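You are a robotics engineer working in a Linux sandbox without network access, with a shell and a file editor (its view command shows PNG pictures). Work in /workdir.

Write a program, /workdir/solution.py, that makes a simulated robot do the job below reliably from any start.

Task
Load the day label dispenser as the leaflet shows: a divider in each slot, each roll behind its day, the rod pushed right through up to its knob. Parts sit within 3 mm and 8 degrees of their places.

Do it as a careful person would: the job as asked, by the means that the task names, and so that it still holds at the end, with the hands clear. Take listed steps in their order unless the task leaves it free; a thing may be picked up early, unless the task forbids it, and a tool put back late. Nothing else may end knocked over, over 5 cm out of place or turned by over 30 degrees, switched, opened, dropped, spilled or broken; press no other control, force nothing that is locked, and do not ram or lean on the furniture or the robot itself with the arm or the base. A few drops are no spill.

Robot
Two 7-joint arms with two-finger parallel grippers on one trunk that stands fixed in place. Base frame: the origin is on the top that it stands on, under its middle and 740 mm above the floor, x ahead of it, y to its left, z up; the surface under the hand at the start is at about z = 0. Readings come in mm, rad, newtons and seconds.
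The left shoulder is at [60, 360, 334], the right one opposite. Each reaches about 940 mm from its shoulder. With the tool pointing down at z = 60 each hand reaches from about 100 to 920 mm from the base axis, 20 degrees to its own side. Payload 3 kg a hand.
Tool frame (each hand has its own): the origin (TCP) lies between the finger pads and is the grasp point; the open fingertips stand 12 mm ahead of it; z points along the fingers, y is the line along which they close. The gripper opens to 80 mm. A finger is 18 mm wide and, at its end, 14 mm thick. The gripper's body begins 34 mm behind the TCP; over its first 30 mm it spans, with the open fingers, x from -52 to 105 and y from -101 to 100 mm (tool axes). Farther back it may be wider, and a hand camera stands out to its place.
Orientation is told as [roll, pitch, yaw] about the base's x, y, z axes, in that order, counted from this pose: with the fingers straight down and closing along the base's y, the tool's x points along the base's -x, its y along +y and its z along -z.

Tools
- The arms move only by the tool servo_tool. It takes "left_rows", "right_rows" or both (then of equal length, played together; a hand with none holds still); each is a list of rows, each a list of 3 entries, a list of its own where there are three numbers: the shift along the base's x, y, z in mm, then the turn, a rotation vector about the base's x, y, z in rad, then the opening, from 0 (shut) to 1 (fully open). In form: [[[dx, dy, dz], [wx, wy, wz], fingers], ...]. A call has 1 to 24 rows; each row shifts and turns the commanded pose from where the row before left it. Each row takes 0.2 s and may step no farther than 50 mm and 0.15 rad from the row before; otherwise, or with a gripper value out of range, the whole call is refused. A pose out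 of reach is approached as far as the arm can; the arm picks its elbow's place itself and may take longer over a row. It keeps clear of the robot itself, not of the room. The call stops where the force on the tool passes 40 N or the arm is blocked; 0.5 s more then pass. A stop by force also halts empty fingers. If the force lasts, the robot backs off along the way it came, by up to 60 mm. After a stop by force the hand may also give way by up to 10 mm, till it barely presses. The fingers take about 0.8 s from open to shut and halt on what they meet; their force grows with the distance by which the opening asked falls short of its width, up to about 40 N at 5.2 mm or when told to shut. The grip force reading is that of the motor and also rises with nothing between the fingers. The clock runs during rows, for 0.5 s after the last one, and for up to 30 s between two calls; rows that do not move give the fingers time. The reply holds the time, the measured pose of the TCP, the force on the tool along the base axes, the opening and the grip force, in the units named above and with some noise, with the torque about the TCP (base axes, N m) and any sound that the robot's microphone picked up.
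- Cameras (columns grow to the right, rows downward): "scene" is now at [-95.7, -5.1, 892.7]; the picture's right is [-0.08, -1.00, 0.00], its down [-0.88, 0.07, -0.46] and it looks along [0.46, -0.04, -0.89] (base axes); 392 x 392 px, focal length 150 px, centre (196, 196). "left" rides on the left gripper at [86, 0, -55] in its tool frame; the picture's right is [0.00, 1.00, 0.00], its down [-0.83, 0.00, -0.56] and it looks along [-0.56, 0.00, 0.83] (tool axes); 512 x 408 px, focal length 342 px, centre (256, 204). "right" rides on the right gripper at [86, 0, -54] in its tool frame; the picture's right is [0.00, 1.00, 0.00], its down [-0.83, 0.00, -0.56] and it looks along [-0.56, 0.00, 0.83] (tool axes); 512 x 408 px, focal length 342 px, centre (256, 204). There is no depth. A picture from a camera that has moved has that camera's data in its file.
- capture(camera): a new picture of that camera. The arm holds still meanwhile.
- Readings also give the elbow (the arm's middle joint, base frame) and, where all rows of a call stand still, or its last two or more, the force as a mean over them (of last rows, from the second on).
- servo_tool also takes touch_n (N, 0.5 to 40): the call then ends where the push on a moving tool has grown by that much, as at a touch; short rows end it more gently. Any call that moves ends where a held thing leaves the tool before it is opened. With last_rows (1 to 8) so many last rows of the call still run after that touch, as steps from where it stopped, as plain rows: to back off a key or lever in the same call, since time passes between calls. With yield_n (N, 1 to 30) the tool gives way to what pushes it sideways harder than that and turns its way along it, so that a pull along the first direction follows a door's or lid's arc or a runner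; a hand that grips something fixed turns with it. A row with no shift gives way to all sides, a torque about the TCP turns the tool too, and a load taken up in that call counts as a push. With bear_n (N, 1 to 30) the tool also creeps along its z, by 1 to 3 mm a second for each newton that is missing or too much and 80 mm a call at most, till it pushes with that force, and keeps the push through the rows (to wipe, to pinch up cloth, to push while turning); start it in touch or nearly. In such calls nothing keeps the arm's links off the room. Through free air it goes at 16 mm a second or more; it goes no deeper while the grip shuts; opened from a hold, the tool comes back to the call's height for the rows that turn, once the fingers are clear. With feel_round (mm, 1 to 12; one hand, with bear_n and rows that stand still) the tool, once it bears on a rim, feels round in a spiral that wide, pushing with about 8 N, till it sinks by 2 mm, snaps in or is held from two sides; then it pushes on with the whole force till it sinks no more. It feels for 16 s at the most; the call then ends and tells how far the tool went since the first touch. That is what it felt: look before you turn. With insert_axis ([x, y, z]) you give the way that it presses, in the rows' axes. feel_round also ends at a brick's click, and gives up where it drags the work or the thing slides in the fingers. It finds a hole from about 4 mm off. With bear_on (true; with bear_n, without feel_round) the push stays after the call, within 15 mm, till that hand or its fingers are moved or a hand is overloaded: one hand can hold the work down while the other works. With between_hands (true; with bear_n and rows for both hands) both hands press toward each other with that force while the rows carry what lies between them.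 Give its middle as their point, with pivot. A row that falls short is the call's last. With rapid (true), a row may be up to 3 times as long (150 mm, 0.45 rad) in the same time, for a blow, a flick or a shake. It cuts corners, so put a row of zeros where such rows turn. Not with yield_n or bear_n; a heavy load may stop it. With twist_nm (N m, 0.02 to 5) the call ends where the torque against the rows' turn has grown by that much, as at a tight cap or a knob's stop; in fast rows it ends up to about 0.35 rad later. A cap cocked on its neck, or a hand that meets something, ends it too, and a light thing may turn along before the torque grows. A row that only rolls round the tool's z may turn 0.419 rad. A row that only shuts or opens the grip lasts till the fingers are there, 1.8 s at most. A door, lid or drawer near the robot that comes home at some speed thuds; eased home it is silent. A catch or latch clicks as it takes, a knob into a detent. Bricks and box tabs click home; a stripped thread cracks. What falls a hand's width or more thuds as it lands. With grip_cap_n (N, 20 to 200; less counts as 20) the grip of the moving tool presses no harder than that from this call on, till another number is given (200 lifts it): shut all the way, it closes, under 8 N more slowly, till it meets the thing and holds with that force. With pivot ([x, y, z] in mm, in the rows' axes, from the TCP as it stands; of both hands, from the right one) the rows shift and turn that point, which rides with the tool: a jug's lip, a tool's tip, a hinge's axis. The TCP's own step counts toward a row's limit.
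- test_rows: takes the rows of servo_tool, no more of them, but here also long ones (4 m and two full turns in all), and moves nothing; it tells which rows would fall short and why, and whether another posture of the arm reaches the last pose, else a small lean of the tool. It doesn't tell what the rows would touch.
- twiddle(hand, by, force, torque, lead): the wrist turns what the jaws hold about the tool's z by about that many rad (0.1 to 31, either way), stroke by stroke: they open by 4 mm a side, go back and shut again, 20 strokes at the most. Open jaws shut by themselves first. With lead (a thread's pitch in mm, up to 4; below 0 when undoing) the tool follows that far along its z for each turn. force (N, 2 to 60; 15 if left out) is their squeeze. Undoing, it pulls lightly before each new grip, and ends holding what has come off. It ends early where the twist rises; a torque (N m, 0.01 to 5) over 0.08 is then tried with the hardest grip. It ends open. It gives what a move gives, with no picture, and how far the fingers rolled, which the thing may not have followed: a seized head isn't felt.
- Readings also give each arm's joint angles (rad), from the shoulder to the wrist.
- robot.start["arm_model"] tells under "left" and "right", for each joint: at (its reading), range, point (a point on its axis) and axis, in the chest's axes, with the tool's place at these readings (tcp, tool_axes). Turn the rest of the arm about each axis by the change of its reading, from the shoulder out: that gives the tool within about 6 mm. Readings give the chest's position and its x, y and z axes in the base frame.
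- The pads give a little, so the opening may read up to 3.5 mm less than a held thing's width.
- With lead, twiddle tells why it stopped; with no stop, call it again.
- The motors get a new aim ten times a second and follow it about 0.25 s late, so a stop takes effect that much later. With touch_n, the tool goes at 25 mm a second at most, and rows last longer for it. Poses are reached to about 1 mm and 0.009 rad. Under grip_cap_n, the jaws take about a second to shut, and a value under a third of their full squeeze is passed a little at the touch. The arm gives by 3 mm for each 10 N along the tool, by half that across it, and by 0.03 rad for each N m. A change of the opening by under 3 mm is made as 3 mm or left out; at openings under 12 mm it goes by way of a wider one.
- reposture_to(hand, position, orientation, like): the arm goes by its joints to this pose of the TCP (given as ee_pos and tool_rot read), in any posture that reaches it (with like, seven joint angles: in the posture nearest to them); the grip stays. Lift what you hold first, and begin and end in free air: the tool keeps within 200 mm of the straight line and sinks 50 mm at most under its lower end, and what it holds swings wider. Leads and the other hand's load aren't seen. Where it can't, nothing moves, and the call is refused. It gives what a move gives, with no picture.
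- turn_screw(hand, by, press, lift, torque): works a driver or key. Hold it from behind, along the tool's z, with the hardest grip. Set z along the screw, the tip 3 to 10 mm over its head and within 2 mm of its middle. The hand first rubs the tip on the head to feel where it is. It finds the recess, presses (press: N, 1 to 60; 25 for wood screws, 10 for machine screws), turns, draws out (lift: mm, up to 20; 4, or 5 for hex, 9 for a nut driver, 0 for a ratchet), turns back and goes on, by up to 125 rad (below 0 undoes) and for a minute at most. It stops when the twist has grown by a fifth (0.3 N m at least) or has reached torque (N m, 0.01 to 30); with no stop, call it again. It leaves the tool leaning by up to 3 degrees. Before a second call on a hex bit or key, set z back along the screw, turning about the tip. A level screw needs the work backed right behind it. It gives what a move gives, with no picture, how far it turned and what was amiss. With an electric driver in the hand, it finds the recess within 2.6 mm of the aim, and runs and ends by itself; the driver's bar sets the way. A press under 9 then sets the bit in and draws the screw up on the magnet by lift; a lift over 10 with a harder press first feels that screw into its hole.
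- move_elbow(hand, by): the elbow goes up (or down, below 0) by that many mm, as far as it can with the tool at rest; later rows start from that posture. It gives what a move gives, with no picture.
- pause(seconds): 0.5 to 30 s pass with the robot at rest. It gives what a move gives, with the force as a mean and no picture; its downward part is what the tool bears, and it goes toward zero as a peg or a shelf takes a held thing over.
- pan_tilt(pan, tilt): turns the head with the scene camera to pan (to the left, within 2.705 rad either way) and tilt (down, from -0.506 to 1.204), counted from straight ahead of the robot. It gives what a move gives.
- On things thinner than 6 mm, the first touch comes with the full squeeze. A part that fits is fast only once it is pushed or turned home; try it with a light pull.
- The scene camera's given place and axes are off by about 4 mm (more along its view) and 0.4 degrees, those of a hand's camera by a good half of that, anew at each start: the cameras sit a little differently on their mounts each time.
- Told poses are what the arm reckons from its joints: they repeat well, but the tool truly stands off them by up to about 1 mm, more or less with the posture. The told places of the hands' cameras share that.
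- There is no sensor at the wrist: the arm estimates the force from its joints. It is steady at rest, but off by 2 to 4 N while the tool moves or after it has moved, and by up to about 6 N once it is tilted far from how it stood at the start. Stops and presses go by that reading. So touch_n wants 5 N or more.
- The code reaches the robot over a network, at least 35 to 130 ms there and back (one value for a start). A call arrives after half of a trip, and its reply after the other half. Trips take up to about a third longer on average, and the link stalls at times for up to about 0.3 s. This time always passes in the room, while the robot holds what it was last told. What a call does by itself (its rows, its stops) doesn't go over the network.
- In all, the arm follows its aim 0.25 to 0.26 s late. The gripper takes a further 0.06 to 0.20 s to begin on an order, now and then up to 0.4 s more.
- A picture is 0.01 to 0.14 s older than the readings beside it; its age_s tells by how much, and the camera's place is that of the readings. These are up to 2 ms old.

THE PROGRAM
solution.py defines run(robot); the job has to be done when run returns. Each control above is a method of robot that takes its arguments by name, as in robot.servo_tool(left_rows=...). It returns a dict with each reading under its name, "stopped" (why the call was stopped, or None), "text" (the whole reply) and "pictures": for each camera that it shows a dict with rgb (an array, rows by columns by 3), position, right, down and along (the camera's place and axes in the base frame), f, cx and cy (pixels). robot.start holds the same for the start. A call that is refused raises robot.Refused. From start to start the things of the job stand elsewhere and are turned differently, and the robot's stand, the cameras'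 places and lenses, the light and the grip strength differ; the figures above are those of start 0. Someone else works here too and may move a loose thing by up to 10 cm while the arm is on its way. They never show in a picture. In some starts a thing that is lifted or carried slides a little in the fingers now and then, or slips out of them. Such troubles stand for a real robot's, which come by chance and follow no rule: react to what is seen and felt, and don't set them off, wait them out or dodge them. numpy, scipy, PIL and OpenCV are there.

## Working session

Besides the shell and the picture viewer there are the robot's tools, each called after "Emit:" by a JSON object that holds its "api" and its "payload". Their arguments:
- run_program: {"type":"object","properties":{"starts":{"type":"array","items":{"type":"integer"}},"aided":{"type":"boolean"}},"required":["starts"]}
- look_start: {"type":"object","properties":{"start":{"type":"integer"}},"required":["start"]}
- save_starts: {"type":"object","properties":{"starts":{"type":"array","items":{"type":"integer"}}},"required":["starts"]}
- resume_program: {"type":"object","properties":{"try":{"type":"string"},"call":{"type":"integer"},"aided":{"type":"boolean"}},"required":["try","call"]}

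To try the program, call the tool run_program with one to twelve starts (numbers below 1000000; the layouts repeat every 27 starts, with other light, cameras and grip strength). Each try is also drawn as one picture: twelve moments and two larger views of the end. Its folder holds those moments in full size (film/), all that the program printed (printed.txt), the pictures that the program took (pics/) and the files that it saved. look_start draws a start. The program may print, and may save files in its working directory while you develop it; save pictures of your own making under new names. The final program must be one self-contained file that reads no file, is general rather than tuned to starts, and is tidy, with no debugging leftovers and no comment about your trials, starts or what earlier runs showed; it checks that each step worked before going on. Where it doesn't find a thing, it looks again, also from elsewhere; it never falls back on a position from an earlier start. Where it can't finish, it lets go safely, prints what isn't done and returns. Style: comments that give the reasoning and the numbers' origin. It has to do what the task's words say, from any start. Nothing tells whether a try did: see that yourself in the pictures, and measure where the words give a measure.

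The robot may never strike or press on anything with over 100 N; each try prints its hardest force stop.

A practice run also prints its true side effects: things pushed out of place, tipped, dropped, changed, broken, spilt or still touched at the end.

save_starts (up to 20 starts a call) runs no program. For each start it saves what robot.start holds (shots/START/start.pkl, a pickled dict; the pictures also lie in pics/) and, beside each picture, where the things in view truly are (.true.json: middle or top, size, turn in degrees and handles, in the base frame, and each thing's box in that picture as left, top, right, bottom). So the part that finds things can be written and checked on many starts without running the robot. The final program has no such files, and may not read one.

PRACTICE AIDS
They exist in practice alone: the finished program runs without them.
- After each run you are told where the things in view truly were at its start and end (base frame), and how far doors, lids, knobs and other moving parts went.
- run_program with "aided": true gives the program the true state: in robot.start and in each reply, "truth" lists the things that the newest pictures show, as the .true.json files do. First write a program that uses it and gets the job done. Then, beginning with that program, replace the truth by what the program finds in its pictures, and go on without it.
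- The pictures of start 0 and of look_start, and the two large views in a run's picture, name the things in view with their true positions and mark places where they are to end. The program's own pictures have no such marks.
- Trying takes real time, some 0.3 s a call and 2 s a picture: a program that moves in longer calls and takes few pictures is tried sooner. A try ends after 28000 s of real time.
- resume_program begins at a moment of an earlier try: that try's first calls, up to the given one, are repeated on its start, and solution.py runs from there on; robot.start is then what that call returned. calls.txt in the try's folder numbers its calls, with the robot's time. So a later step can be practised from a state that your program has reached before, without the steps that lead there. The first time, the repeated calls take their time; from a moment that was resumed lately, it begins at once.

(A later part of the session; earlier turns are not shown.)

```bash
cd /workdir && cat dev/p2_hand.py
```

```text
# ---------------------------------------------------------------- moving
DOWN = np.diag([-1.0, 1.0, -1.0])  # the tool's axes with the fingers straight down
OPEN = 80.0
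LEAN = 0.55  # leaning out this far, a hand reaches close to its shoulder and its camera looks straight down
TRAVEL = 135.0  # from this height a carried part passes 10 over the highest thing on the counter, a seated roll


class Trouble(Exception):
    """A step went wrong; it is worth looking again and starting the step over."""


class Slipped(Trouble):
    pass


def tool(p, pitch=0.0, yaw=0.0, roll=0.0):
    return Pose(p, turn(Z * yaw) @ turn(Y * pitch) @ turn(X * roll) @ DOWN)


def spin_between(a, b):
    return Rotation.from_matrix(b.R @ a.R.T).as_rotvec()


def skin(corners):
    """Points some 5 mm apart on the surface of a convex body."""
    spans = [np.linspace(low, high, int((high - low) / 5) + 2) for low, high in zip(corners.min(0), corners.max(0))]
    points = np.stack(np.meshgrid(*spans), -1).reshape(-1, 3)
    planes = ConvexHull(corners).equations
    outside = (points @ planes[:, :3].T + planes[:, 3]).max(1)
    return np.r_[corners, points[(outside < 0.1) & (outside > -4)]]


def clearance(pose, opening, points):
    """How many mm a hand at this pose stays clear of the points and of the counter with its trays."""
    # Boxes in the tool's frame, each from one corner to the other: palm, body, camera and wrist; then the fingers.
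    body = [((-20, -101, -50), (20, 101, -34)), ((-32, -101, -105), (32, 101, -50)),
            ((32, -22, -88), (110, 22, -45)), ((-52, -52, -200), (52, 52, -105))]
    fingers = [((-9, side * opening / 2, back), (9, side * (opening / 2 + thickness), front)) for side in (-1, 1)
               for thickness, back, front in ((14, -8, 12), (21, -20, -8), (27, -34, -20))]
    boxes = np.array(body + fingers)
    centres, halves = boxes.mean(1), np.abs(boxes[:, 1] - boxes[:, 0]) / 2
    gaps = (np.abs(pose.inverse()(points)[:, None] - centres) - halves).max(2)
    heights = pose(centres)[:, 2] - halves @ np.abs(pose.R[2])
    # The body has to stay over the trays' rims; the fingertips may come down on the counter, as they go by feel.
    return min(gaps.min(initial=np.inf), heights[:len(body)].min() - 20, heights[len(body):].min() + 8)


class Hand:
    def __init__(self, robot, name, readings):
        self.robot, self.name, self.readings = robot, name, readings
        self.side = 1 if name == "left" else -1
        self.shoulder = np.array([60.0, 360.0 * self.side, 334.0])
        self.aim, self.opening = self.pose, OPEN
        view = View(robot.start["pictures"][name])
        self.lens = self.pose.inverse() @ view.told
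        self.mount = find_mount(view, self.lens)
        self.held = None  # the held part's pose in the tool's frame
        self.grip, self.held_width = None, 0.0

    @property
    def pose(self):
        rotation = Rotation.from_euler("xyz", self.readings[self.name + "_tool_rot"]).as_matrix()
        return Pose(self.readings[self.name + "_ee_pos"], rotation @ DOWN)

    @property
    def width(self):
        return self.readings[self.name + "_gripper_width"]

    def rows(self, poses):
        return {self.name + "_rows": [[(b.p - a.p).tolist(), spin_between(a, b).tolist(), self.opening / OPEN]
                                      for a, b in zip([self.aim] + list(poses), poses)]}

    def heading(self, pose):
        """The pose as place, lean (a rotation vector) and yaw. The yaw is counted within the wrist's range,
        whose middle lies 45 degrees inward of the direction in which the arm points."""
        axis = np.cross(-Z, pose.R[:, 2])
        lean = unit(axis) * np.arctan2(np.linalg.norm(axis), -pose.R[2, 2])
        centre = np.arctan2(*(pose.p - self.shoulder)[1::-1]) - self.side * np.pi / 4
        yaw = centre + (Pose(R=turn(-lean) @ pose.R).yaw - centre + np.pi) % (2 * np.pi) - np.pi
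        return np.r_[pose.p, lean, yaw]

    def path(self, poses, step, angle):
        """Steps of at most step mm and angle rad through the poses, turning the way round that the wrist can."""
        path, start = [], self.heading(self.aim)
        for pose in poses:
            change = self.heading(pose) - start
            if abs(change[6]) > 5.8:  # more than the wrist's whole range: a small turn across the count's seam
                change[6] -= np.sign(change[6]) * 2 * np.pi
            count = int(max(np.linalg.norm(change[:3]) / step, (np.linalg.norm(change[3:6]) + abs(change[6])) / angle)) + 1
            for mark in start + np.arange(1, count + 1)[:, None] / count * change:
                path.append(Pose(mark[:3], turn(mark[3:6]) @ turn(Z * mark[6]) @ DOWN))
            start = mark
        return path

    def reaches(self, *poses):
        """Only the ends of rows are tested, so the way is cut into as many as one call takes."""
        paths = (self.path(poses, step, step / 200) for step in (60, 90, 130, 200, 400, 4000))
        try:
            rows = self.rows(next(path for path in paths if len(path) <= 24))
            return "every row is in reach" in self.robot.test_rows(**rows)["text"]
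        except self.robot.Refused:
            return False

    def play(self, poses, step, **limits):
        """Moves through the poses in rows of at most step mm. Tells whether it got to the last."""
        path = self.path(poses, step, 0.14)
        for first in range(0, len(path), 24):
            part = path[first:first + 24]
            self.readings.update(self.robot.servo_tool(**self.rows(part), **limits))
            stopped = self.readings["stopped"] or ""
            # A row that is out of reach ends the call without a word, so the pose has to tell.
            arrived = (not stopped and np.linalg.norm(self.pose.p - part[-1].p) < 5
                       and np.linalg.norm(spin_between(self.pose, part[-1])) < 0.06)
            self.aim = part[-1] if arrived else self.pose
            if self.held is not None and ("left the tool" in stopped or self.width < self.held_width / 2):
                self.held = None
                raise Slipped("the part slipped out of the fingers")
            if not arrived:
                return False
        return True

    def go(self, *poses, step=45.0, rest=0):
        """A move through free air; rest adds rows that stand still, in which the arm settles."""
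        if not self.play(poses + poses[-1:] * rest, step):
            raise Trouble(f"the {self.name} hand didn't get where it was sent")

    def feel(self, pose, force=10.0, slack=2.0, tries=5):
        """Moves gently until it touches. Gives the distance that is left.

        The force reading jumps by some newtons as the arm starts and stops,
        so a touch counts only once a second try gets no farther.
        """
        left = np.inf
        for _ in range(tries):
            arrived = self.play((pose,), 5.0, touch_n=force)
            before, left = left, np.linalg.norm(self.pose.p - pose.p)
            if arrived or left < slack or before - left < 1.0:
                break
        return left

    def open(self, opening):
        self.held, self.opening = None, opening
        self.play((self.aim,), 1.0)

    def grasp(self, part, thickness):
        """Shuts the fingers on a part and checks by their opening that they have it."""
        self.open(0.0)
        if not max(thickness - 3.5, 1.2) < self.width < thickness + 2:  # the pads give by up to 3.5
            return False
        self.held, self.held_width = self.pose.inverse() @ part, self.width
        return True

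    def holding_at(self, part):
        """The tool pose that puts the held part at this pose."""
        return part @ self.held.inverse()

    def above(self, pose, z=TRAVEL):
        """The pose raised to a height, and moved outward if the wrist would come within 295 of the shoulder's axis."""
        outward = (pose((0, 0, -210)) - self.shoulder) * (1, 1, 0)
        return pose.shifted(Z * max(z - pose.p[2], 0) + unit(outward) * np.clip(295 - np.linalg.norm(outward), 0, 50))

    def rise(self, z=TRAVEL):
        if self.aim.p[2] < z - 5:
            self.go(self.aim.shifted(Z * min(z - self.aim.p[2], 40)), self.above(self.aim, z), step=30)

    def eye_at(self, place, pitch=LEAN, yaw=0.0, roll=0.0):
        """The tool pose that puts the camera at this place."""
        return tool(place, pitch, yaw, roll) @ Pose(-self.lens.p)

    def eye_on(self, target, distance, pitch=LEAN, yaw=0.0, roll=0.0):
        """The tool pose from which the target shows in the middle of what the fingers leave free."""
        sight = tool(target, pitch, yaw, roll).R @ self.lens.R @ unit(np.array([0, -0.15, 1]))
        return self.eye_at(target - distance * sight, pitch, yaw, roll)

    def look(self):
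        view = View(self.robot.capture(camera=self.name)["pictures"][self.name], self.mount or Pose())
        view.tool = view.told @ self.lens.inverse()
        return view

    def look_from(self, *poses):
        self.go(*poses, rest=1)
        view = self.look()
        if np.linalg.norm(view.tool.p - self.aim.p) > 2:  # more than the arm's lag: the count of rows is off
            self.aim = view.tool
        return view
```

```bash
cd /workdir && sed -n 1,345p dev/p3_job.py
```

```text
# ---------------------------------------------------------------- grips
class Grip:
    """A way to hold a part: the tool's pose in the part's frame, the width held and the opening to come with."""

    def __init__(self, kind, pose, width, opening, cost):
        self.kind, self.pose, self.width, self.opening, self.cost = kind, pose, width, opening, cost


END_ON = np.c_[-Z, X, -Y]  # the fingers along a part's axis, the camera on the side of its foot

# By its faces a divider is held between hole and top, and a roll on the wall between core and rim.
# By its tread a roll can be set right down in its bay. A part that lies flat can only be taken
# end-on, and the other hand then takes it over by its faces.
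DIVIDER_GRIPS = [Grip("faces", tool((0, 0, 12), LEAN), 3, 16, 0), Grip("faces", tool((0, 0, 12), 0.3), 3, 16, 0),
                 Grip("faces", tool((0, 0, 12), 0.0), 3, 16, 1),
                 Grip("end-on", Pose((0, 8, -28), END_ON), 2 * DIVIDER_HALF, OPEN, 4)]
ROLL_GRIPS = [Grip("faces", tool((0, 0, 24)), 2 * ROLL_HALF, 42, 0),
              Grip("tread", tool((0, 0, 5), 0.0, np.pi / 2), 2 * ROLL_RADIUS, 68, 1.5),
              Grip("tread", tool((0, 0, 0), 0.35, np.pi / 2) @ Pose((0, 0, -6)), 2 * ROLL_RADIUS, 68, 2.5),
              Grip("end-on", Pose((0, 9, 0), END_ON), 2 * ROLL_RADIUS, 68, 4)]
ROD_GAP = 18.0  # between the rod's tip and the wall while it is lined up


def grips_on(part, pose):
    """(grip, the part's pose as that grip has it) for all grips from above, the handiest first."""
    if part.spins > 1:
        top = unit(Z + 0.001 * X - pose.R[:, 1] * (pose.R[:, 1] @ (Z + 0.001 * X)))
        pose = Pose(pose.p, np.c_[np.cross(pose.R[:, 1], top), pose.R[:, 1], top])
    turned = [pose @ Pose(R=turn(Y * spin)) for spin in np.arange(part.spins) * 2 * np.pi / part.spins]
    options = [(grip, alike) for grip in (ROLL_GRIPS if part.spins > 1 else DIVIDER_GRIPS)
               for alike in turned + [each @ FLIP for each in turned] if (alike @ grip.pose).R[2, 2] < -0.55]
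    usual = tool((0, 0, 0), LEAN)
    return sorted(options, key=lambda o: o[0].cost + np.linalg.norm(spin_between(o[1] @ o[0].pose, usual)))


def way_out(pose):
    """The steepest way up on which open fingers slide past what is between them."""
    closing = pose.R[:, 1]
    return unit(Z - closing * closing[2])


# ---------------------------------------------------------------- the job
class Job:
    def __init__(self, robot):
        readings = dict(robot.start)
        self.robot = robot
        self.hands = self.left, self.right = [Hand(robot, name, readings) for name in ("left", "right")]
        self.hand = self.right  # the one that is at work
        self.dispenser = None
        self.divider, self.rolls = Divider(), [Roll(day) for day in range(7)]
        self.slots, self.bays, self.rod_home = [False] * 6, [False] * 7, False
        self.in_doubt = False  # something went wrong, so a part may be anywhere
        self.failed_grips = []

    # ---- getting about and finding the dispenser

    def other(self, hand):
        return self.left if hand is self.right else self.right

    def park(self, hand):
        place = tool((400, 470 * hand.side, 300), 0.45)
        if np.linalg.norm(hand.aim.p - place.p) > 5:
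            hand.rise(150)
            hand.go(place)

    def use(self, hand):
        """Makes room for this hand. If its fingers didn't show well at the start, it calibrates its camera now."""
        self.park(self.other(hand))
        self.hand = hand
        for x in (320, 260, 390):
            if hand.mount is None:
                hand.open(OPEN)
                hand.mount = find_mount(hand.look_from(hand.eye_at((x, (x - 200) * hand.side, 430), 0.45)), hand.lens)
        if hand.mount is None:
            raise Trouble(f"the {hand.name} camera could not be calibrated")
        return hand

    def survey(self, ys):
        """Pictures from high up, each of about 340 x 640 of the counter: its middle strip, the near, the far, and again."""
        for x, z, pitch, aside in ((320, 430, 0.45, 0), (300, 400, 0.75, 60), (400, 400, 0.35, -60), (280, 380, 0.4, -90)):
            for y in ys:
                hand = self.hand
                if hand.held is None and abs(y) > 150:
                    hand = self.use(self.left if y > 0 else self.right)
                hand.rise(150)
                place = hand.eye_at((x, y + aside, z), pitch)
                if hand.reaches(place):
                    yield hand.look_from(place)

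    def seek_dispenser(self):
        for view in self.survey((-60, 140, -140)):
            found = find_dispenser(view)
            if found is not None:
                self.dispenser = upright(found.p * (1, 1, 0), found.yaw)
                return
        raise Trouble("the dispenser is nowhere to be seen")

    def sight_dispenser(self, view):
        """Measures the dispenser anew. Its height is left free, which takes up what is wrong in the arm's own pose."""
        pose, share = fit([view], label_shape, self.dispenser, (5, 5, 5, 0, 0, 0.1))
        if share < 0.7:
            pose = find_dispenser(view)
        if pose is not None:
            self.dispenser = view.dispenser = pose
        log("dispenser", pose, share)
        return pose is not None

    def hover(self, hand, place):
        """Brings the hand to place(), which hangs on where the dispenser is, and gives a picture from there."""
        for _ in range(4):
            view = hand.look_from(place())
            if not self.sight_dispenser(view):
                self.seek_dispenser()
            elif np.linalg.norm(place().p - hand.aim.p) < 10:
                return view
        raise Trouble("the dispenser doesn't stay in sight")

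    def look_down(self, y):
        """A close picture of the dispenser from over this place on the rod's line."""
        hand = self.hand
        return self.hover(hand, lambda: hand.eye_at(self.dispenser((-8, y, 215)), LEAN, self.dispenser.yaw))

    def align(self, views):
        """Makes pictures agree on where the dispenser is, which takes out the arm's own errors between them."""
        for view in views:
            view.camera = self.dispenser @ view.dispenser.inverse() @ view.camera
            view.dispenser = self.dispenser
        return views

    def slot(self, k):
        return self.dispenser @ Pose((0, (2.5 - k) * PITCH, DIVIDER_SEAT))

    def bay(self, day):
        return self.dispenser @ Pose((0, (3 - day) * PITCH, ROLL_SEAT))

    def on_dispenser(self, point):
        return (np.abs(self.dispenser.inverse()(point)[:2] - (-9, 0)) < (58, 135)).all()

    def loaded(self):
        """(part, pose) of all that is in its place."""
        return ([(self.divider, self.slot(k)) for k in range(6) if self.slots[k]]
                + [(roll, self.bay(roll.day)) for roll in self.rolls if self.bays[roll.day]])

    # ---- taking dividers and rolls

    def obstacles(self, loose=()):
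        """Points on all that a hand could hit: the dispenser, its load and the given loose parts."""
        return np.concatenate([self.dispenser(skin(piece)) for piece in DISPENSER]
                              + [pose(skin(part.corners)) for part, pose in self.loaded() + list(loose)])

    def neighbours(self, views, target):
        """(part, pose) of the loose dividers and rolls in the views, but for the one at target."""
        kinds = [self.divider] * (not all(self.slots)) + [roll for roll in self.rolls if not self.bays[roll.day]]
        return [(part, pose) for view in views for part in kinds for miss, pose, _ in part.find(view)
                if miss < 2.5 and not self.on_dispenser(pose.p)
                and np.linalg.norm(view.at_height(view.project(pose.p), target[2]) - target) > 20]

    def has_failed(self, at, turned=0.22):
        return any(np.linalg.norm(at.p - failed.p) < 15 and np.linalg.norm(spin_between(at, failed)) < turned
                   for _, failed in self.failed_grips)

    def inspect(self, hand, part, near):
        """The pose of the part near a point (None if there is none), and the two close pictures that tell it."""
        hand.rise()
        for pitch in (LEAN, 0.9, 0.25):
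            eye = hand.eye_on(np.r_[near[:2], 30], 205, pitch)
            if hand.reaches(eye.shifted(Y * 45), eye.shifted(Y * -45)):
                views = [hand.look_from(eye.shifted(Y * side)) for side in (45, -45)]
                pose, share = part.measure(views, near)
                log("inspect", part.name, pose, share)
                # The dispenser hides up to a third of a part that is in it.
                found = pose and -5 < pose.p[2] < 110 and share > (0.45 if self.on_dispenser(pose.p) else 0.6)
                return pose if found else None, views
        return None, []

    def fetch(self, part, home):
        """Finds a part that isn't in its place yet and takes it. home is how far left of the dispenser its tray is."""
        def is_loaded(point):
            return any(other is part and np.linalg.norm((pose.p - point)[:2]) < 12 for other, pose in self.loaded())

        dismissed = []
        zones = (0, home, -home) if self.in_doubt else (home, 0, -home)
        for count, view in enumerate(self.survey([self.dispenser.p[1] + zone for zone in zones])):
            seen = [(miss, pose) for miss, pose, _ in part.find(view) if miss < (3.0 if count < 3 else 4.5)]
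            # What has fallen on the dispenser is in the way, and what stands is in the way of what lies.
            seen.sort(key=lambda match: match[0] - 3 * (self.in_doubt and self.on_dispenser(match[1].p))
                      + 1.5 * (part is self.divider and match[1].R[2, 2] < 0.5))
            for _, guess in seen:
                if is_loaded(guess.p) or any(np.linalg.norm(guess.p - place) < 15 for place in dismissed):
                    continue
                first = self.left if guess.p[1] > self.dispenser.p[1] + 130 else self.right
                first = self.hand if abs(guess.p[1] - self.dispenser.p[1]) < 130 else first
                for hand in (first, self.other(first)):
                    pose, close = self.inspect(self.use(hand), part, guess.p)
                    if pose is None or is_loaded(pose.p):
                        dismissed.append(guess.p)
                        break
                    if self.take(hand, part, pose, self.obstacles(self.neighbours([view] + close, pose.p))):
                        return
                else:
                    raise Trouble(f"no hand can get at the {part.name}")
        raise Trouble(f"the {part.name} is nowhere to be seen")

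    def take(self, hand, part, pose, obstacles):
        """Grips the part in the handiest way that is clear and in reach, and lifts it. False if there is no such way."""
        obstacles = obstacles[np.linalg.norm(obstacles - pose.p, axis=1) < 200]
        failures = [kind for kind, at in self.failed_grips if np.linalg.norm(at.p - pose.p) < 40]
        for low, high in ((3, np.inf), (-1, 3)):  # a tight way is still worth a try, as the hand goes by feel
            for grip, alike in sorted(grips_on(part, pose), key=lambda option: failures.count(option[0].kind)):
                at = alike @ grip.pose
                out = way_out(at)
                gap = min(clearance(at.shifted(out * back), grip.opening, obstacles) for back in (0, 15, 35))
                approach = [hand.above(at.shifted(out * 55)), at.shifted(out * 55), at.shifted(out * 32)]
                if low < gap <= high and not self.has_failed(at) and hand.reaches(*approach, at):
                    log("take", hand.name, grip.kind, at, gap)
                    self.pick_up(hand, grip, alike, approach, 7.5 if grip.kind == "end-on" else 3)
                    hand.go(at.shifted(out * 20), step=8)  # slowly out of its holder
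                    hand.go(*approach[1::-1], step=30)
                    if grip.kind == "end-on":
                        self.hand_over(hand, part)
                    return True
        return False

    def pick_up(self, hand, grip, pose, approach, slack):
        """slack is how far short the fingers may come down on something and still be deep enough."""
        at = pose @ grip.pose
        self.failed_grips.append((grip.kind, at))  # until it has worked
        hand.grip, hand.opening = grip, grip.opening
        hand.go(*approach, step=30)
        left = hand.feel(at)
        log("felt", left)
        if left > slack or not hand.grasp(pose, grip.width):
            hand.open(grip.opening)
            hand.go(*approach[::-1], step=30)
            raise Trouble("the fingers missed the part")
        self.failed_grips.pop()

    def sight_held(self, hand, view, shape, spread):
        """Measures how the part sits in the fingers."""
        part, share = fit([view], shape, view.tool @ hand.held, spread, (8, 5, 3, 2, 2), rows=np.inf)
        log("held", (view.tool @ hand.held).inverse() @ part, share)
        if share > 0.5:
            hand.held = view.tool.inverse() @ part

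    def hand_over(self, giver, part):
        """Passes a part that is held end-on to the other hand. They meet as a V, at right angles to each other."""
        taker = self.other(giver)
        grip = DIVIDER_GRIPS[1] if part is self.divider else ROLL_GRIPS[0]
        giver.rise(175)
        view = giver.look_from(tool((360, 0, 175), -np.pi / 4, -giver.side * np.pi / 2))
        self.sight_held(giver, view, part.shape, (1, 2, 4, 0.05, 0.02 * (part.spins == 1), 0.02))
        pose = view.tool @ giver.held
        pose = pose if pose.R[0, 0] > 0 else pose @ FLIP  # the taker's camera toward the robot
        taker.open(OPEN)
        view = taker.look_from((pose @ grip.pose).shifted(pose.R[:, 2] * 60))
        seen, share = fit([view], part.shape, pose, (2, 3, 0, 0.03, 0, 0.03), (8, 5, 3, 2, 2), rows=np.inf)
        log("hand over", pose.inverse() @ seen, share)
        pose = seen if share > 0.4 else pose
        at = pose @ grip.pose
        taker.opening = grip.width + 14
        taker.go(at.shifted(pose.R[:, 2] * 30), step=10)
        if taker.feel(at) > 3 or not taker.grasp(pose, grip.width):
            taker.open(grip.opening)
            taker.go(at.shifted(pose.R[:, 2] * 100))
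            self.park(taker)
            raise Trouble("the other hand missed the part")
        taker.grip, self.hand = grip, taker
        giver.open(OPEN)
        giver.go(giver.aim @ Pose((0, 0, -60)), step=20)
        self.use(taker)

    # ---- dividers

    def insert_divider(self, hand, k):
        depth = SLOT_RIM + DIVIDER_FOOT - DIVIDER_SEAT

        def at(lift, back=0.0, aside=0.0, tip=0.0):
            """The tool pose with the divider's lower front corner this far from its seat, tipped about that corner."""
            corner = np.array([-DIVIDER_HALF, 0, -DIVIDER_FOOT])
            return hand.holding_at(self.slot(k) @ Pose(corner + (back, aside, lift), turn(-Y * tip)) @ Pose(-corner))

        def aim_from(lift):
            self.sight_held(hand, self.hover(hand, lambda: at(lift)), divider_shape, (2, 2, 0, 0, 0, 0.02))

        aim_from(depth + 51)  # its foot passes 10 over the end wall and the other dividers
        for attempt, aside in enumerate((0, 0, 0.9, -0.9, 0, 1.8, -1.8)):
            hand.go(at(depth + 15), step=20)
            if attempt:
                aim_from(depth + 15)
                # Corner first: it finds the slot with room to spare, and the slot's end then lines the divider up.
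                hand.go(at(depth + 9, 2.5, aside, 0.14))
                if hand.feel(at(depth - 6, 2.5, aside, 0.14)) > 3:
                    continue
                hand.play([at(depth - 6, -1.2, aside, tip) for tip in (0.14, 0.07, 0.0)], 2.0)
            left = hand.feel(at(-1.5, -0.3 * bool(attempt), aside), slack=3)
            log("divider in", k, attempt, left)
            if left < depth - 6:  # more than it can slide in the fingers would be left on the rim
                hand.open(16)
                hand.go(hand.aim.shifted(Z * 30), step=15)
                return
        raise Trouble("the divider doesn't go into its slot")

    def check_slots(self, slots):
        """Notes which of these slots hold a divider. Seen from both sides, its lean can't pass for its height."""
        first, last = ((2.5 - k) * PITCH for k in (slots[0], slots[-1]))
        ys = np.linspace(min(first + 70, 140), max(last - 70, -110), 2 + len(slots) // 3)
        views = self.align([self.look_down(y) for y in ys])
        for k in slots:
            near = [view for view, y in zip(views, ys) if abs(y - (2.5 - k) * PITCH) < 110]
            pose, share = fit(near, seated_divider_shape, self.slot(k), (2, 1, 4, 0.03, 0.03, 0), (6, 4, 3, 2))
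            off = self.slot(k).inverse() @ pose
            log("slot", k, off, share)
            # Light against the dark dispenser, its top blurs outward and reads 1.5 high.
            self.slots[k] = share > 0.45 and np.linalg.norm(off.p - 1.5 * Z) < 2.0

    def load_divider(self):
        """Fills the first empty slot."""
        if self.hand.held is None and self.in_doubt:
            self.check_slots([k for k in range(6) if not self.slots[k]])
        if not all(self.slots):
            if self.hand.held is None:
                self.fetch(self.divider, -260)
            k = self.slots.index(False)
            self.insert_divider(self.hand, k)
            self.check_slots([k])
            if not self.slots[k]:
                raise Trouble("the divider doesn't sit in its slot")

    # ---- rolls

    def insert_roll(self, hand, roll):
        by_faces = hand.grip.kind == "faces"
        side = FLIP if not by_faces and hand is self.left else Pose()  # across the bay, the camera is outward

        def at(lift):
            return hand.holding_at(self.bay(roll.day) @ Pose(Z * lift, turn(Y * pitch)) @ side)

        for pitch in (0.1, 0.3, 0.5) if by_faces else (0.0, 0.12):
            if hand.reaches(at(65), at(10)):
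                break
        view = self.hover(hand, lambda: at(65))  # it passes 12 over the other rolls
        self.sight_held(hand, view, roll.shape, (2, 2, 5, 0, 0, 0) if by_faces else (1, 3, 4, 0.05, 0, 0))
        hand.go(at(56))
```

```bash
cd /workdir && sed -n 346,700p dev/p3_job.py; cat dev/p9_debug.py; cat dev/e_div.py dev/e_q.py
```

```text
        # On its faces the fingers are wider than the bay, so they stop just over the dividers and it drops the rest.
        low = at(0).shifted(Z * (85 + self.dispenser.p[2] - at(0).p[2])) if by_faces else at(0)
        left = hand.feel(low)
        log("roll in", roll.day, pitch, left)
        if left > (10 if by_faces else 20):
            raise Trouble("the roll doesn't go into its bay")
        hand.open(hand.grip.width + 8)
        hand.go(hand.aim.shifted(Z * (20 if by_faces else 45)), step=15)

    def check_bay(self, roll):
        """Notes whether the roll is in its bay, and gives its pose in the bay's frame."""
        view = self.look_down((3 - roll.day) * PITCH)
        pose, share = fit([view], roll.shape, self.bay(roll.day), (3, 3, 0, 0, 0, 0.1), (6, 3, 2))
        off = self.bay(roll.day).inverse() @ pose
        tread = cv2.convexHull(view.project(pose(roll.corners * (1, 0.8, 1))).astype(np.float32))[:, 0]
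        self.bays[roll.day] = share > 0.4 and np.linalg.norm(off.p) < 5 and roll.fills(view, tread)
        back = tread_middle(view, self.bay(roll.day))
        log("bay", roll.day, off, share, back, self.bays[roll.day])
        off.p[0] = off.p[0] if back is None else back
        return off

    def centre_roll(self, roll, off):
        """A roll has some 2.5 of play each way. Shutting the fingers on its tread sets it in the middle."""
        for hand in (self.hand, self.other(self.hand)):
            self.use(hand)
            grip = tool((0, 0, 5), 0.0, -hand.side * np.pi / 2)
            if hand.reaches(*(self.bay(roll.day).shifted(Z * lift) @ grip for lift in (70, 0))):
                break
        at = self.bay(roll.day) @ Pose((0, off.p[1], 0)) @ grip
        hand.opening = 66
        hand.go(at.shifted(Z * 70), at.shifted(Z * 35))
        if hand.feel(at) < 3:
            hand.open(0.0)
            hand.play([self.bay(roll.day) @ grip], 1.0)
            hand.open(62)
        hand.go(at.shifted(Z * 45), step=15)
        hand.rise()

    def load_roll(self, roll):
        if self.hand.held is None and self.in_doubt:
            self.check_bay(roll)
        if not self.bays[roll.day]:
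            if self.hand.held is None:
                self.fetch(roll, 290)
            self.insert_roll(self.hand, roll)
            self.check_bay(roll)
            if not self.bays[roll.day]:
                raise Trouble("the roll doesn't sit in its bay")

    def settle_rolls(self):
        """Comes last, as a roll creeps on for a while after it is let go, and again when the dispenser is nudged."""
        self.use(self.left).rise(150)
        for roll in self.rolls:
            for tries_left in (2, 1, 0):
                off = self.check_bay(roll)
                if not self.bays[roll.day]:
                    raise Trouble(f"the {roll.name} doesn't show in its bay")
                if np.hypot(off.p[0], 1.5 * off.p[1]) < 2.25 and abs(off.yaw) < 0.08 or not tries_left:
                    break
                self.centre_roll(roll, off)

    # ---- the rod

    def locate_rod(self, hand):
        yaws = np.radians(np.arange(0, 360, 0.5))
        for view in self.survey([self.dispenser.p[1] + zone for zone in (-330, 0)]):
            guesses = [rod_from_knob([view], view.at_height(middle(hull), 18), yaws, 0.0) for hull in knob_blobs(view)]
            for rod, score in sorted(guesses, key=lambda guess: -guess[1])[:2]:
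                log("rod guess", rod, score)
                if score < 3.5 or self.on_dispenser(rod((0, -SHAFT - KNOB / 2, 0))):
                    continue
                # Two pictures from either side of it give its height and slope.
                centre = rod((0, -SHAFT * 0.6, 0)) * (1, 1, 0)
                places = [hand.eye_at(centre + side * rod.R[:, 0] + Z * 420, 0.45) for side in (-70, 70)]
                if not self.use(hand).reaches(*places):
                    places = [hand.eye_at(centre + (60, side, 400), 0.6) for side in (-70, 70)]
                views = [hand.look_from(place) for place in places]
                pixels = [min(map(middle, knob_blobs(each)), default=None,
                              key=lambda pixel: np.linalg.norm(pixel - each.project(rod((0, -SHAFT, 0))))) for each in views]
                if any(pixel is None for pixel in pixels):
                    continue
                rod, score = rod_from_knob(views, meeting_point(views, pixels), rod.yaw + np.radians(np.arange(-12, 12, 0.3)),
                                           np.radians(np.arange(-25, 25, 0.6)))
                rod, share = fit(views, rod_shape, rod, (3, 3, 3, 0.02, 0, 0.02), (3, 2, 2))
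                log("rod", rod, score, share)
                if share > 0.45 and score > 3.5:
                    return rod_pose(rod((0, -SHAFT, 0)), rod.p)
        raise Trouble("the rod is nowhere to be seen")

    def rod_line(self, inside, roll):
        """The rod's pose with its tip this far inside the Sunday wall, rolled about itself."""
        return self.dispenser @ Pose((0, inside - WALL, HOLE), turn(Y * roll))

    def rod_grips(self, hand, rod, distances, slants):
        """(grip, approach) for the grips on the shaft that are clear and in reach.

        distances count from the tip; a slant is a lean away from the shoulder and one along the rod.
        """
        obstacles = self.obstacles()
        for distance, (lean, pitch), sense in itertools.product(distances, slants, (1, -1)):
            at = rod @ tool((0, -distance, 0), pitch, sense * np.pi / 2)
            at = Pose(at.p, turn(np.cross(Z, unit(at.p - hand.shoulder)) * lean) @ at.R)
            at = at.shifted(Z * max(0.0, 13.5 - at.p[2]))  # the fingertips reach 12 past the grasp point
            approach = [hand.above(at.shifted(Z * 30)), at.shifted(Z * 30)]
            if not self.has_failed(at, np.inf) and clearance(at, 26, obstacles) > 0 and hand.reaches(*approach, at):
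                yield Grip("shaft", rod.inverse() @ at, 2 * SHAFT_RADIUS, 26, 0), approach

    def lifting_rod(self, hand, at, rod):
        """The way up for a hand that holds the rod. If its tip is in the wall's hole, it is drawn out first."""
        tip = self.dispenser.inverse()(rod.p)
        caught = max(tip[1] + WALL + 15, 0) if self.on_dispenser(rod.p) and 35 < tip[2] < 56 else 0
        drawn = at.shifted(-rod.R[:, 1] * caught)
        return [drawn, drawn.shifted(Z * 30), hand.above(drawn)]

    def take_rod(self, hand, rod):
        """Picks the rod up and lines it up with the holes. Gives the wrist's roll there; None if the arm can't do it."""
        # It has to be fed in past its centre of mass, 141 from the tip, before it can be let go.
        for grip, approach in self.rod_grips(hand, rod, (172, 195, 218, 241), ((0.0, 0), (0.1, 0), (0.2, 0))):
            at = rod @ grip.pose
            lift = self.lifting_rod(hand, at, rod)
            for roll in (0.0, 0.2, 0.35, 0.45, 0.55, 0.62):
                # The line passes close to the shoulder; tested 6 nearer still, it leaves room for later corrections.
                feed = [(self.rod_line(inside, roll) @ grip.pose).shifted(-X * 6)
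                        for inside in np.linspace(-ROD_GAP, -grip.pose.p[1] - 20, 6)]
                # It is swung round where its tip stays short of the leaflet.
                place = np.array([365, feed[0].p[1] - 20, 125])
                carry = [Pose(place, at.R), Pose(place, feed[0].R), Pose((feed[0].p + place) / 2, feed[0].R),
                         feed[0].shifted(X * 6)]
                if hand.reaches(*approach, at, *lift, *carry, *feed):
                    log("rod plan", grip.pose, roll)
                    self.pick_up(hand, grip, rod, approach, 7.5)
                    hand.go(*lift[:2], step=10)
                    hand.go(lift[2], *carry, step=30)
                    return roll
        return None

    def shift_rod(self, hand, rod):
        """Takes a rod that lies badly by any part of its shaft, and lays it where there is room."""
        slants = ((0, 0.0), (0, 0.5), (0, -0.5), (0, 0.8), (0, -0.8))
        for grip, approach in self.rod_grips(hand, rod, (141, 115, 165, 90, 190, 65, 215, 40, 240), slants):
            log("rod shift", grip.pose)
            self.pick_up(hand, grip, rod, approach, 11)
            self.set_down(hand)
            self.failed_grips = []
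            return
        self.failed_grips = []
        raise Trouble("the rod lies out of reach")

    def watch_rod(self, eye, pitches):
        """A picture of the Sunday end by the free hand, from as near as the other arm leaves it room."""
        for (distance, roll), pitch in itertools.product(((270, -0.4), (320, -0.5), (370, -0.6)), pitches):
            def place():
                return eye.eye_on(self.dispenser((-15, -90, 40)), distance, pitch, self.dispenser.yaw, roll)
            if eye.reaches(place().shifted(-Y * 30), place()):  # with room to spare, as the other hand will come nearer
                return self.hover(eye, place)
        raise Trouble("the free hand can't get a view of the rod")

    def sight_rod(self, hand):
        """Measures the held rod against the dispenser with the other hand's camera, from above and from the front."""
        eye, reach = self.other(hand), -hand.grip.pose.p[1]
        views = self.align([self.watch_rod(eye, pitches) for pitches in ((LEAN, 0.7), (-0.1, 0.05, 0.2))])
        expected = hand.pose @ hand.held
        rod = rod_pose(expected((0, -SHAFT, 0)), expected.p)
        # It may have slid or tipped far between the pads; across them it is off only by the arms' own errors.
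        slide = unit(np.cross(rod.R[:, 1], hand.pose.R[:, 1]))
        near, far, across = grid((12, 2), (40, 1), (4, 1)).T[:, :, None]
        starts, ends = (point + amount * slide + across * hand.pose.R[:, 1]
                        for point, amount in ((rod((0, -reach, 0)), near), (rod.p, far)))
        best, _ = best_shaft(views, starts, ends)
        along = unit(ends[best] - starts[best])
        guess = rod_pose(starts[best] - along * (SHAFT - reach), starts[best] + along * reach)
        seen, share = fit(views, rod_shape, guess, (3, 1, 3, 0.02, 0, 0.02), (3, 2, 2))
        log("held rod", rod.inverse() @ guess, rod.inverse() @ seen, share)
        if share < 0.45:
            raise Trouble("the held rod doesn't show")
        hand.held = hand.pose.inverse() @ seen @ rod.inverse() @ expected

    def feed_rod(self, hand, roll):
        """Feeds the held rod in until the fingers are 20 from the wall, and lets go."""
        def at(inside):
            return hand.holding_at(self.rod_line(inside, roll))

        eye = self.other(hand)
        self.sight_rod(hand)
        for _ in range(4):
            hand.go(at(-ROD_GAP), rest=1)
            self.sight_rod(hand)
            hand.go(at(-8), step=10)
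            # The dispenser slides at about the force that counts as a touch, so see that it stayed put.
            before, left = self.dispenser, hand.feel(at(14), 8, tries=2)
            seen = self.sight_dispenser(eye.look())
            moved = np.linalg.norm((self.dispenser.p - before.p)[:2])
            log("rod in", left, moved)
            self.park(eye)
            if left < 4 and seen and moved < 3:
                left = hand.feel(at(-hand.grip.pose.p[1] - 20), 8)
                log("rod fed", left)
                if self.dispenser.inverse()((hand.pose @ hand.held).p)[1] + WALL > 145:
                    hand.open(22)
                    hand.go(hand.aim @ Pose((0, 0, -35)), step=20)
                    return
            if not hand.play([at(-ROD_GAP)], 10):
                hand.open(22)  # to lift it now would lift the dispenser
                break
            roll = min(roll + 0.15, 0.62)  # in case it was the arm's reach that ended the feed
        raise Trouble("the rod doesn't go in")

    def knob_gap(self):
        """How far the knob stands off the Sunday wall; None if it isn't on the line of the holes."""
        hand = self.use(self.right)
        hand.rise(150)
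        views = self.align([self.hover(hand, lambda: hand.eye_at(self.dispenser((x, -110, 280)), pitch, self.dispenser.yaw))
                            for x, pitch in ((-50, 0.4), (20, 0.65))])
        into = self.dispenser.inverse()
        for hulls in itertools.product(*map(knob_blobs, views)):
            x, y, z = into(meeting_point(views, [middle(hull) for hull in hulls]))
            # The wall may hide its inner end. Of its outer end the rounded upper edge shows, 10 over its axis.
            ends = [into(view.at_height(hull, HOLE + 10))[:, 1].min() for view, hull in zip(views, hulls)]
            if abs(x) < 6 and abs(z - HOLE) < 12 and -WALL - 130 < y < -WALL and np.ptp(ends) < 4:
                log("knob", -WALL - KNOB - np.array(ends), x, y, z)
                return -WALL - KNOB - np.mean(ends)
        return None

    def push_rod(self, gap):
        """Pushes on the knob's end with the side of the shut fingers, which are 18 wide."""
        hand = self.right

        def behind(distance, back=0.0):
            return self.dispenser @ tool((0, -WALL - KNOB - 9 - distance, HOLE), 0.0, np.pi / 2, roll) @ Pose(-Z * back)

        for roll in (0.0, 0.2, 0.4, 0.6, 0.8):
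            way = [hand.above(behind(gap + 12, 45)), behind(gap + 12, 45), behind(gap + 12)]
            if hand.reaches(*way, *(behind(distance).shifted(-X * 6) for distance in np.linspace(gap + 12, 0, 5))):
                break
        else:
            raise Trouble("the knob is out of reach")
        hand.opening = 0
        hand.go(*way[:2], step=30)
        if hand.feel(way[2]) < 5:
            left = hand.feel(behind(-2), 8)  # less than it takes to slide the dispenser
            log("rod pushed", roll, left)
        back = hand.aim.shifted(-self.dispenser.R[:, 1] * 10)
        hand.go(back, back @ Pose(-Z * 60), step=20)

    def load_rod(self):
        gap = self.knob_gap() if self.in_doubt else None
        if gap is None:
            hand = self.use(self.right)
            rod = self.locate_rod(hand)
            roll = self.take_rod(hand, rod)
            if roll is None:
                self.shift_rod(hand, rod)
                raise Trouble("the rod had to be laid elsewhere first")
            self.feed_rod(hand, roll)
            gap = self.knob_gap()
        for _ in range(3):
            if gap is None or gap < 1.5:
                break
            self.push_rod(gap)
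            gap = self.knob_gap()
        if gap is None or gap >= 1.5:
            raise Trouble("the rod isn't home")
        self.rod_home = True

    # ---- the whole job

    def set_down(self, hand):
        """Lowers what the hand holds until it rests, and lets go: the rod beside the dispenser, the rest before it."""
        if hand.grip.kind == "shaft":
            rod = hand.aim @ hand.held
            way = self.lifting_rod(hand, hand.aim, rod)
            if not hand.play(way[:1], 10):
                return hand.open(hand.grip.opening)  # it is stuck: to lift it would lift the dispenser
            hand.go(*way[1:], step=20)
            # Across the tray's rims, behind its holders, the fingers have room on both sides of it.
            places = [hand.holding_at(upright((412, self.dispenser.p[1] - 310, TRAVEL), yaw) @ Pose(Y * 141))
                      for yaw in (0.0, np.pi, rod.yaw)]
            hand.play([next((place for place in places if hand.reaches(place, place.shifted(Z * -115))), places[-1])], 30)
        else:
            hand.rise()
            hand.play([Pose(self.dispenser((-125, 0, TRAVEL)), hand.aim.R)], 30)
        hand.feel(Pose(hand.aim.p * (1, 1, 0), hand.aim.R), 6, tries=3)
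        hand.open(hand.grip.opening)

    def recover(self, let_go):
        """Gets the hands up and free after trouble. A divider or roll may stay in the hand for another try."""
        for hand in self.hands:
            with contextlib.suppress(Trouble, self.robot.Refused):
                if hand.held is not None and (let_go or hand.grip.kind in ("shaft", "end-on")):
                    self.set_down(hand)
            with contextlib.suppress(Trouble, self.robot.Refused):
                hand.rise()

    def attempt(self, step, *arguments):
        """Runs a step, and again after any trouble; it then begins by looking at how things stand."""
        for tries_left in range(11, -1, -1):
            try:
                step(*arguments)
                self.in_doubt, self.failed_grips = False, []
                return
            except (Trouble, self.robot.Refused) as trouble:
                print(f"Trouble: {trouble}.")
                log("TROUBLE", trouble)
                self.in_doubt = True
                self.recover(let_go=tries_left % 3 == 0)
        raise Trouble("a step failed twelve times over")

    def do(self):
        for hand in self.hands:
            self.attempt(hand.rise, 350)  # over the leaflet, beside which they start
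        for hand in self.hands:
            self.attempt(self.use, hand)
        self.attempt(self.seek_dispenser)
        while not all(self.slots):
            self.attempt(self.load_divider)
        for roll in self.rolls:
            if not self.bays[roll.day]:
                self.attempt(self.load_roll, roll)
        self.attempt(self.load_rod)
        self.attempt(self.settle_rolls)

    def undone(self):
        return ([f"divider {k + 1}" for k in range(6) if not self.slots[k]]
                + [roll.name for roll in self.rolls if not self.bays[roll.day]] + ["rod"] * (not self.rod_home))


def run(robot):
    job = Job(robot)
    try:
        job.do()
        print("The dispenser is loaded.")
    except Trouble as trouble:
        print(f"Giving up: {trouble}. Not in place: {', '.join(job.undone()) or 'a roll may be off centre'}.")
    for hand in job.hands:
        with contextlib.suppress(Trouble, robot.Refused):
            job.park(hand)


# ======== development only
import pickle, time, traceback
np.set_printoptions(suppress=True, linewidth=200, precision=2)
DBG = {'truth': None, 'n': 0, 'file': open('log.txt', 'w'), 't': 0}
def fmt(a):
    if isinstance(a, Pose): return '<%s %s>' % (np.round(a.p, 2), np.round(np.degrees(Rotation.from_matrix(a.R).as_rotvec()), 2))
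    if isinstance(a, (float, np.floating)): return '%.2f' % a
    if isinstance(a, np.ndarray): return np.array2string(a, precision=4)
    return str(a)
def log(*a):
    DBG['file'].write('[%d %.0fs] ' % (DBG['n'], DBG['t']) + ' '.join(fmt(x) for x in a) + '\n'); DBG['file'].flush()
_look = Hand.look
def look(self):
    v = _look(self)
    e = v.tool.p - self.aim.p; w = spin_between(self.aim, v.tool)
    if np.linalg.norm(e) > OFF or np.linalg.norm(w) > OFF / 100: log('   off', self.name, np.round(e, 1), np.round(w, 3))
    pickle.dump({'told': (v.told.p, v.told.R), 'mount': ((self.mount or Pose()).p, (self.mount or Pose()).R), 'hand': self.name, 'pic': DBG['pic'], 'truth': DBG['truth'],
                 'tool': (v.tool.p, v.tool.R), 'held': None if self.held is None else (self.held.p, self.held.R)}, open('v%03d.pkl' % DBG['n'], 'wb'))
    return v
Hand.look = look
class Spy:
    def __init__(s, robot):
        s.r = robot; s.start = dict(robot.start); s.Refused = robot.Refused
        s.start['pictures'] = dict(s.start.get('pictures') or {})
        for h in ('left', 'right'):
            if h not in s.start['pictures']: s.start['pictures'][h] = s.capture(camera=h)['pictures'][h]
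        if 'left_ee_pos' not in s.start: s.start.update(s.pause(seconds=0.5))
    def __getattr__(s, name):
        def call(**kw):
            r = getattr(s.r, name)(**kw); DBG['n'] += 1
            if 'truth' in r: DBG['truth'] = r['truth']
            DBG['t'] = r.get('time_s', DBG['t'])
            if 'left_elbow' in r: DBG['arms'] = [np.array(r[h + k]) for h in ('left', 'right') for k in ('_ee_pos', '_elbow', '_joint angles')]
            if name == 'capture': DBG['pic'] = r['pictures'][kw['camera']]
            elif name == 'test_rows':
                if 'every row is in reach' not in r['text']: log('   test', r['text'][:150].replace('\n', ' '), *(DBG.get('arms', ()) if 'other arm' in r['text'] else ()))
            else:
                extra = [l[:90] for l in r['text'].split('\n') if not l.startswith(('left', 'right', 'chest', 'head', 'time', 'stops so far'))]
                h = 'left' if 'left_rows' in kw or kw.get('hand') == 'left' else 'right'
                if extra: log('   !', extra, r[h + '_force'], r[h + '_ee_pos'])
            return r
        return call
SKIP = (); OFF = 0.0
def report():
    T = DBG['truth'] or []
    D = [t for t in T if t['name'] == 'day label dispenser']
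    if not D: return
    P = upright(np.array(D[0]['centre']) * (1, 1, 0), np.radians(D[0]['yaw'] + 90)) @ Pose((8.9, 0, 0))
    for t in T:
        if 'tray' not in t['name'] and 'leaflet' not in t['name']: log('  TRUE', t['name'], np.round(P.inverse()(t['centre']), 1), t['yaw'] - D[0]['yaw'], t['tilt'])
_run = run
def run(robot):
    try: _run(Spy(robot))
    except Exception: log(traceback.format_exc()); raise
    finally: report()
# ---- practice only: let go of a carried part at a random moment
DROP = {'p': 0.0, 'span': (0.3, 8.5), 'at': None, 'rng': None, 'kinds': 'drx', 'max': 99, 'n': 0}
_grasp = Hand.grasp
def grasp(self, *a, **k):
    ok = _grasp(self, *a, **k); DROP['at'] = None
    kind = 'd' if self.width < 5 else 'x' if self.width < 12 else 'r' if self.width < 30 else 'o'
    if DROP['rng'] is None: DROP['rng'] = np.random.default_rng(int(abs(self.mount.p[0]) * 1e5) + DROP.get('seed', 0))
    if ok and kind in DROP['kinds'] and DROP['n'] < DROP['max'] and DROP['rng'].random() < DROP['p']:
        DROP['at'] = DBG['t'] + DROP['rng'].uniform(*DROP['span']); DROP['hand'] = self
    return ok
Hand.grasp = grasp
def servo_tool(s, **kw):
    call = Spy.__getattr__(s, 'servo_tool'); h = DROP.get('hand')
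    if DROP['at'] is not None and h.held is not None and h.name + '_rows' in kw:
        rows = kw[h.name + '_rows']; k = max(0, int((DROP['at'] - DBG['t']) / 0.2))
        if k < len(rows):
            DROP['at'] = None; DROP['n'] += 1
            rows = [list(r) for r in rows[:k + 2]]
            for r in rows[k:]: r[2] = (h.width + 12) / 80
            r = call(**{**kw, h.name + '_rows': rows + [[[0, 0, 0], [0, 0, 0], rows[-1][2]]] * 2}); log('INJECTED DROP at', np.array(r[h.name + '_ee_pos']))
            return call(**{h.name + '_rows': [[[0, 0, 0], [0, 0, 0], 0]]})
    return call(**kw)
Spy.servo_tool = servo_tool
OFF = 3.0
DROP.update(p=0.5, span=(1.0, 7.5), kinds='d', max=5, seed=3)
def do(self):
    for hand in self.hands: hand.rise(350)
    self.use(self.left); self.use(self.right); self.seek_dispenser()
    while not all(self.slots):
        self.attempt(self.load_divider)
Job.do = do
OFF = 2.0
```

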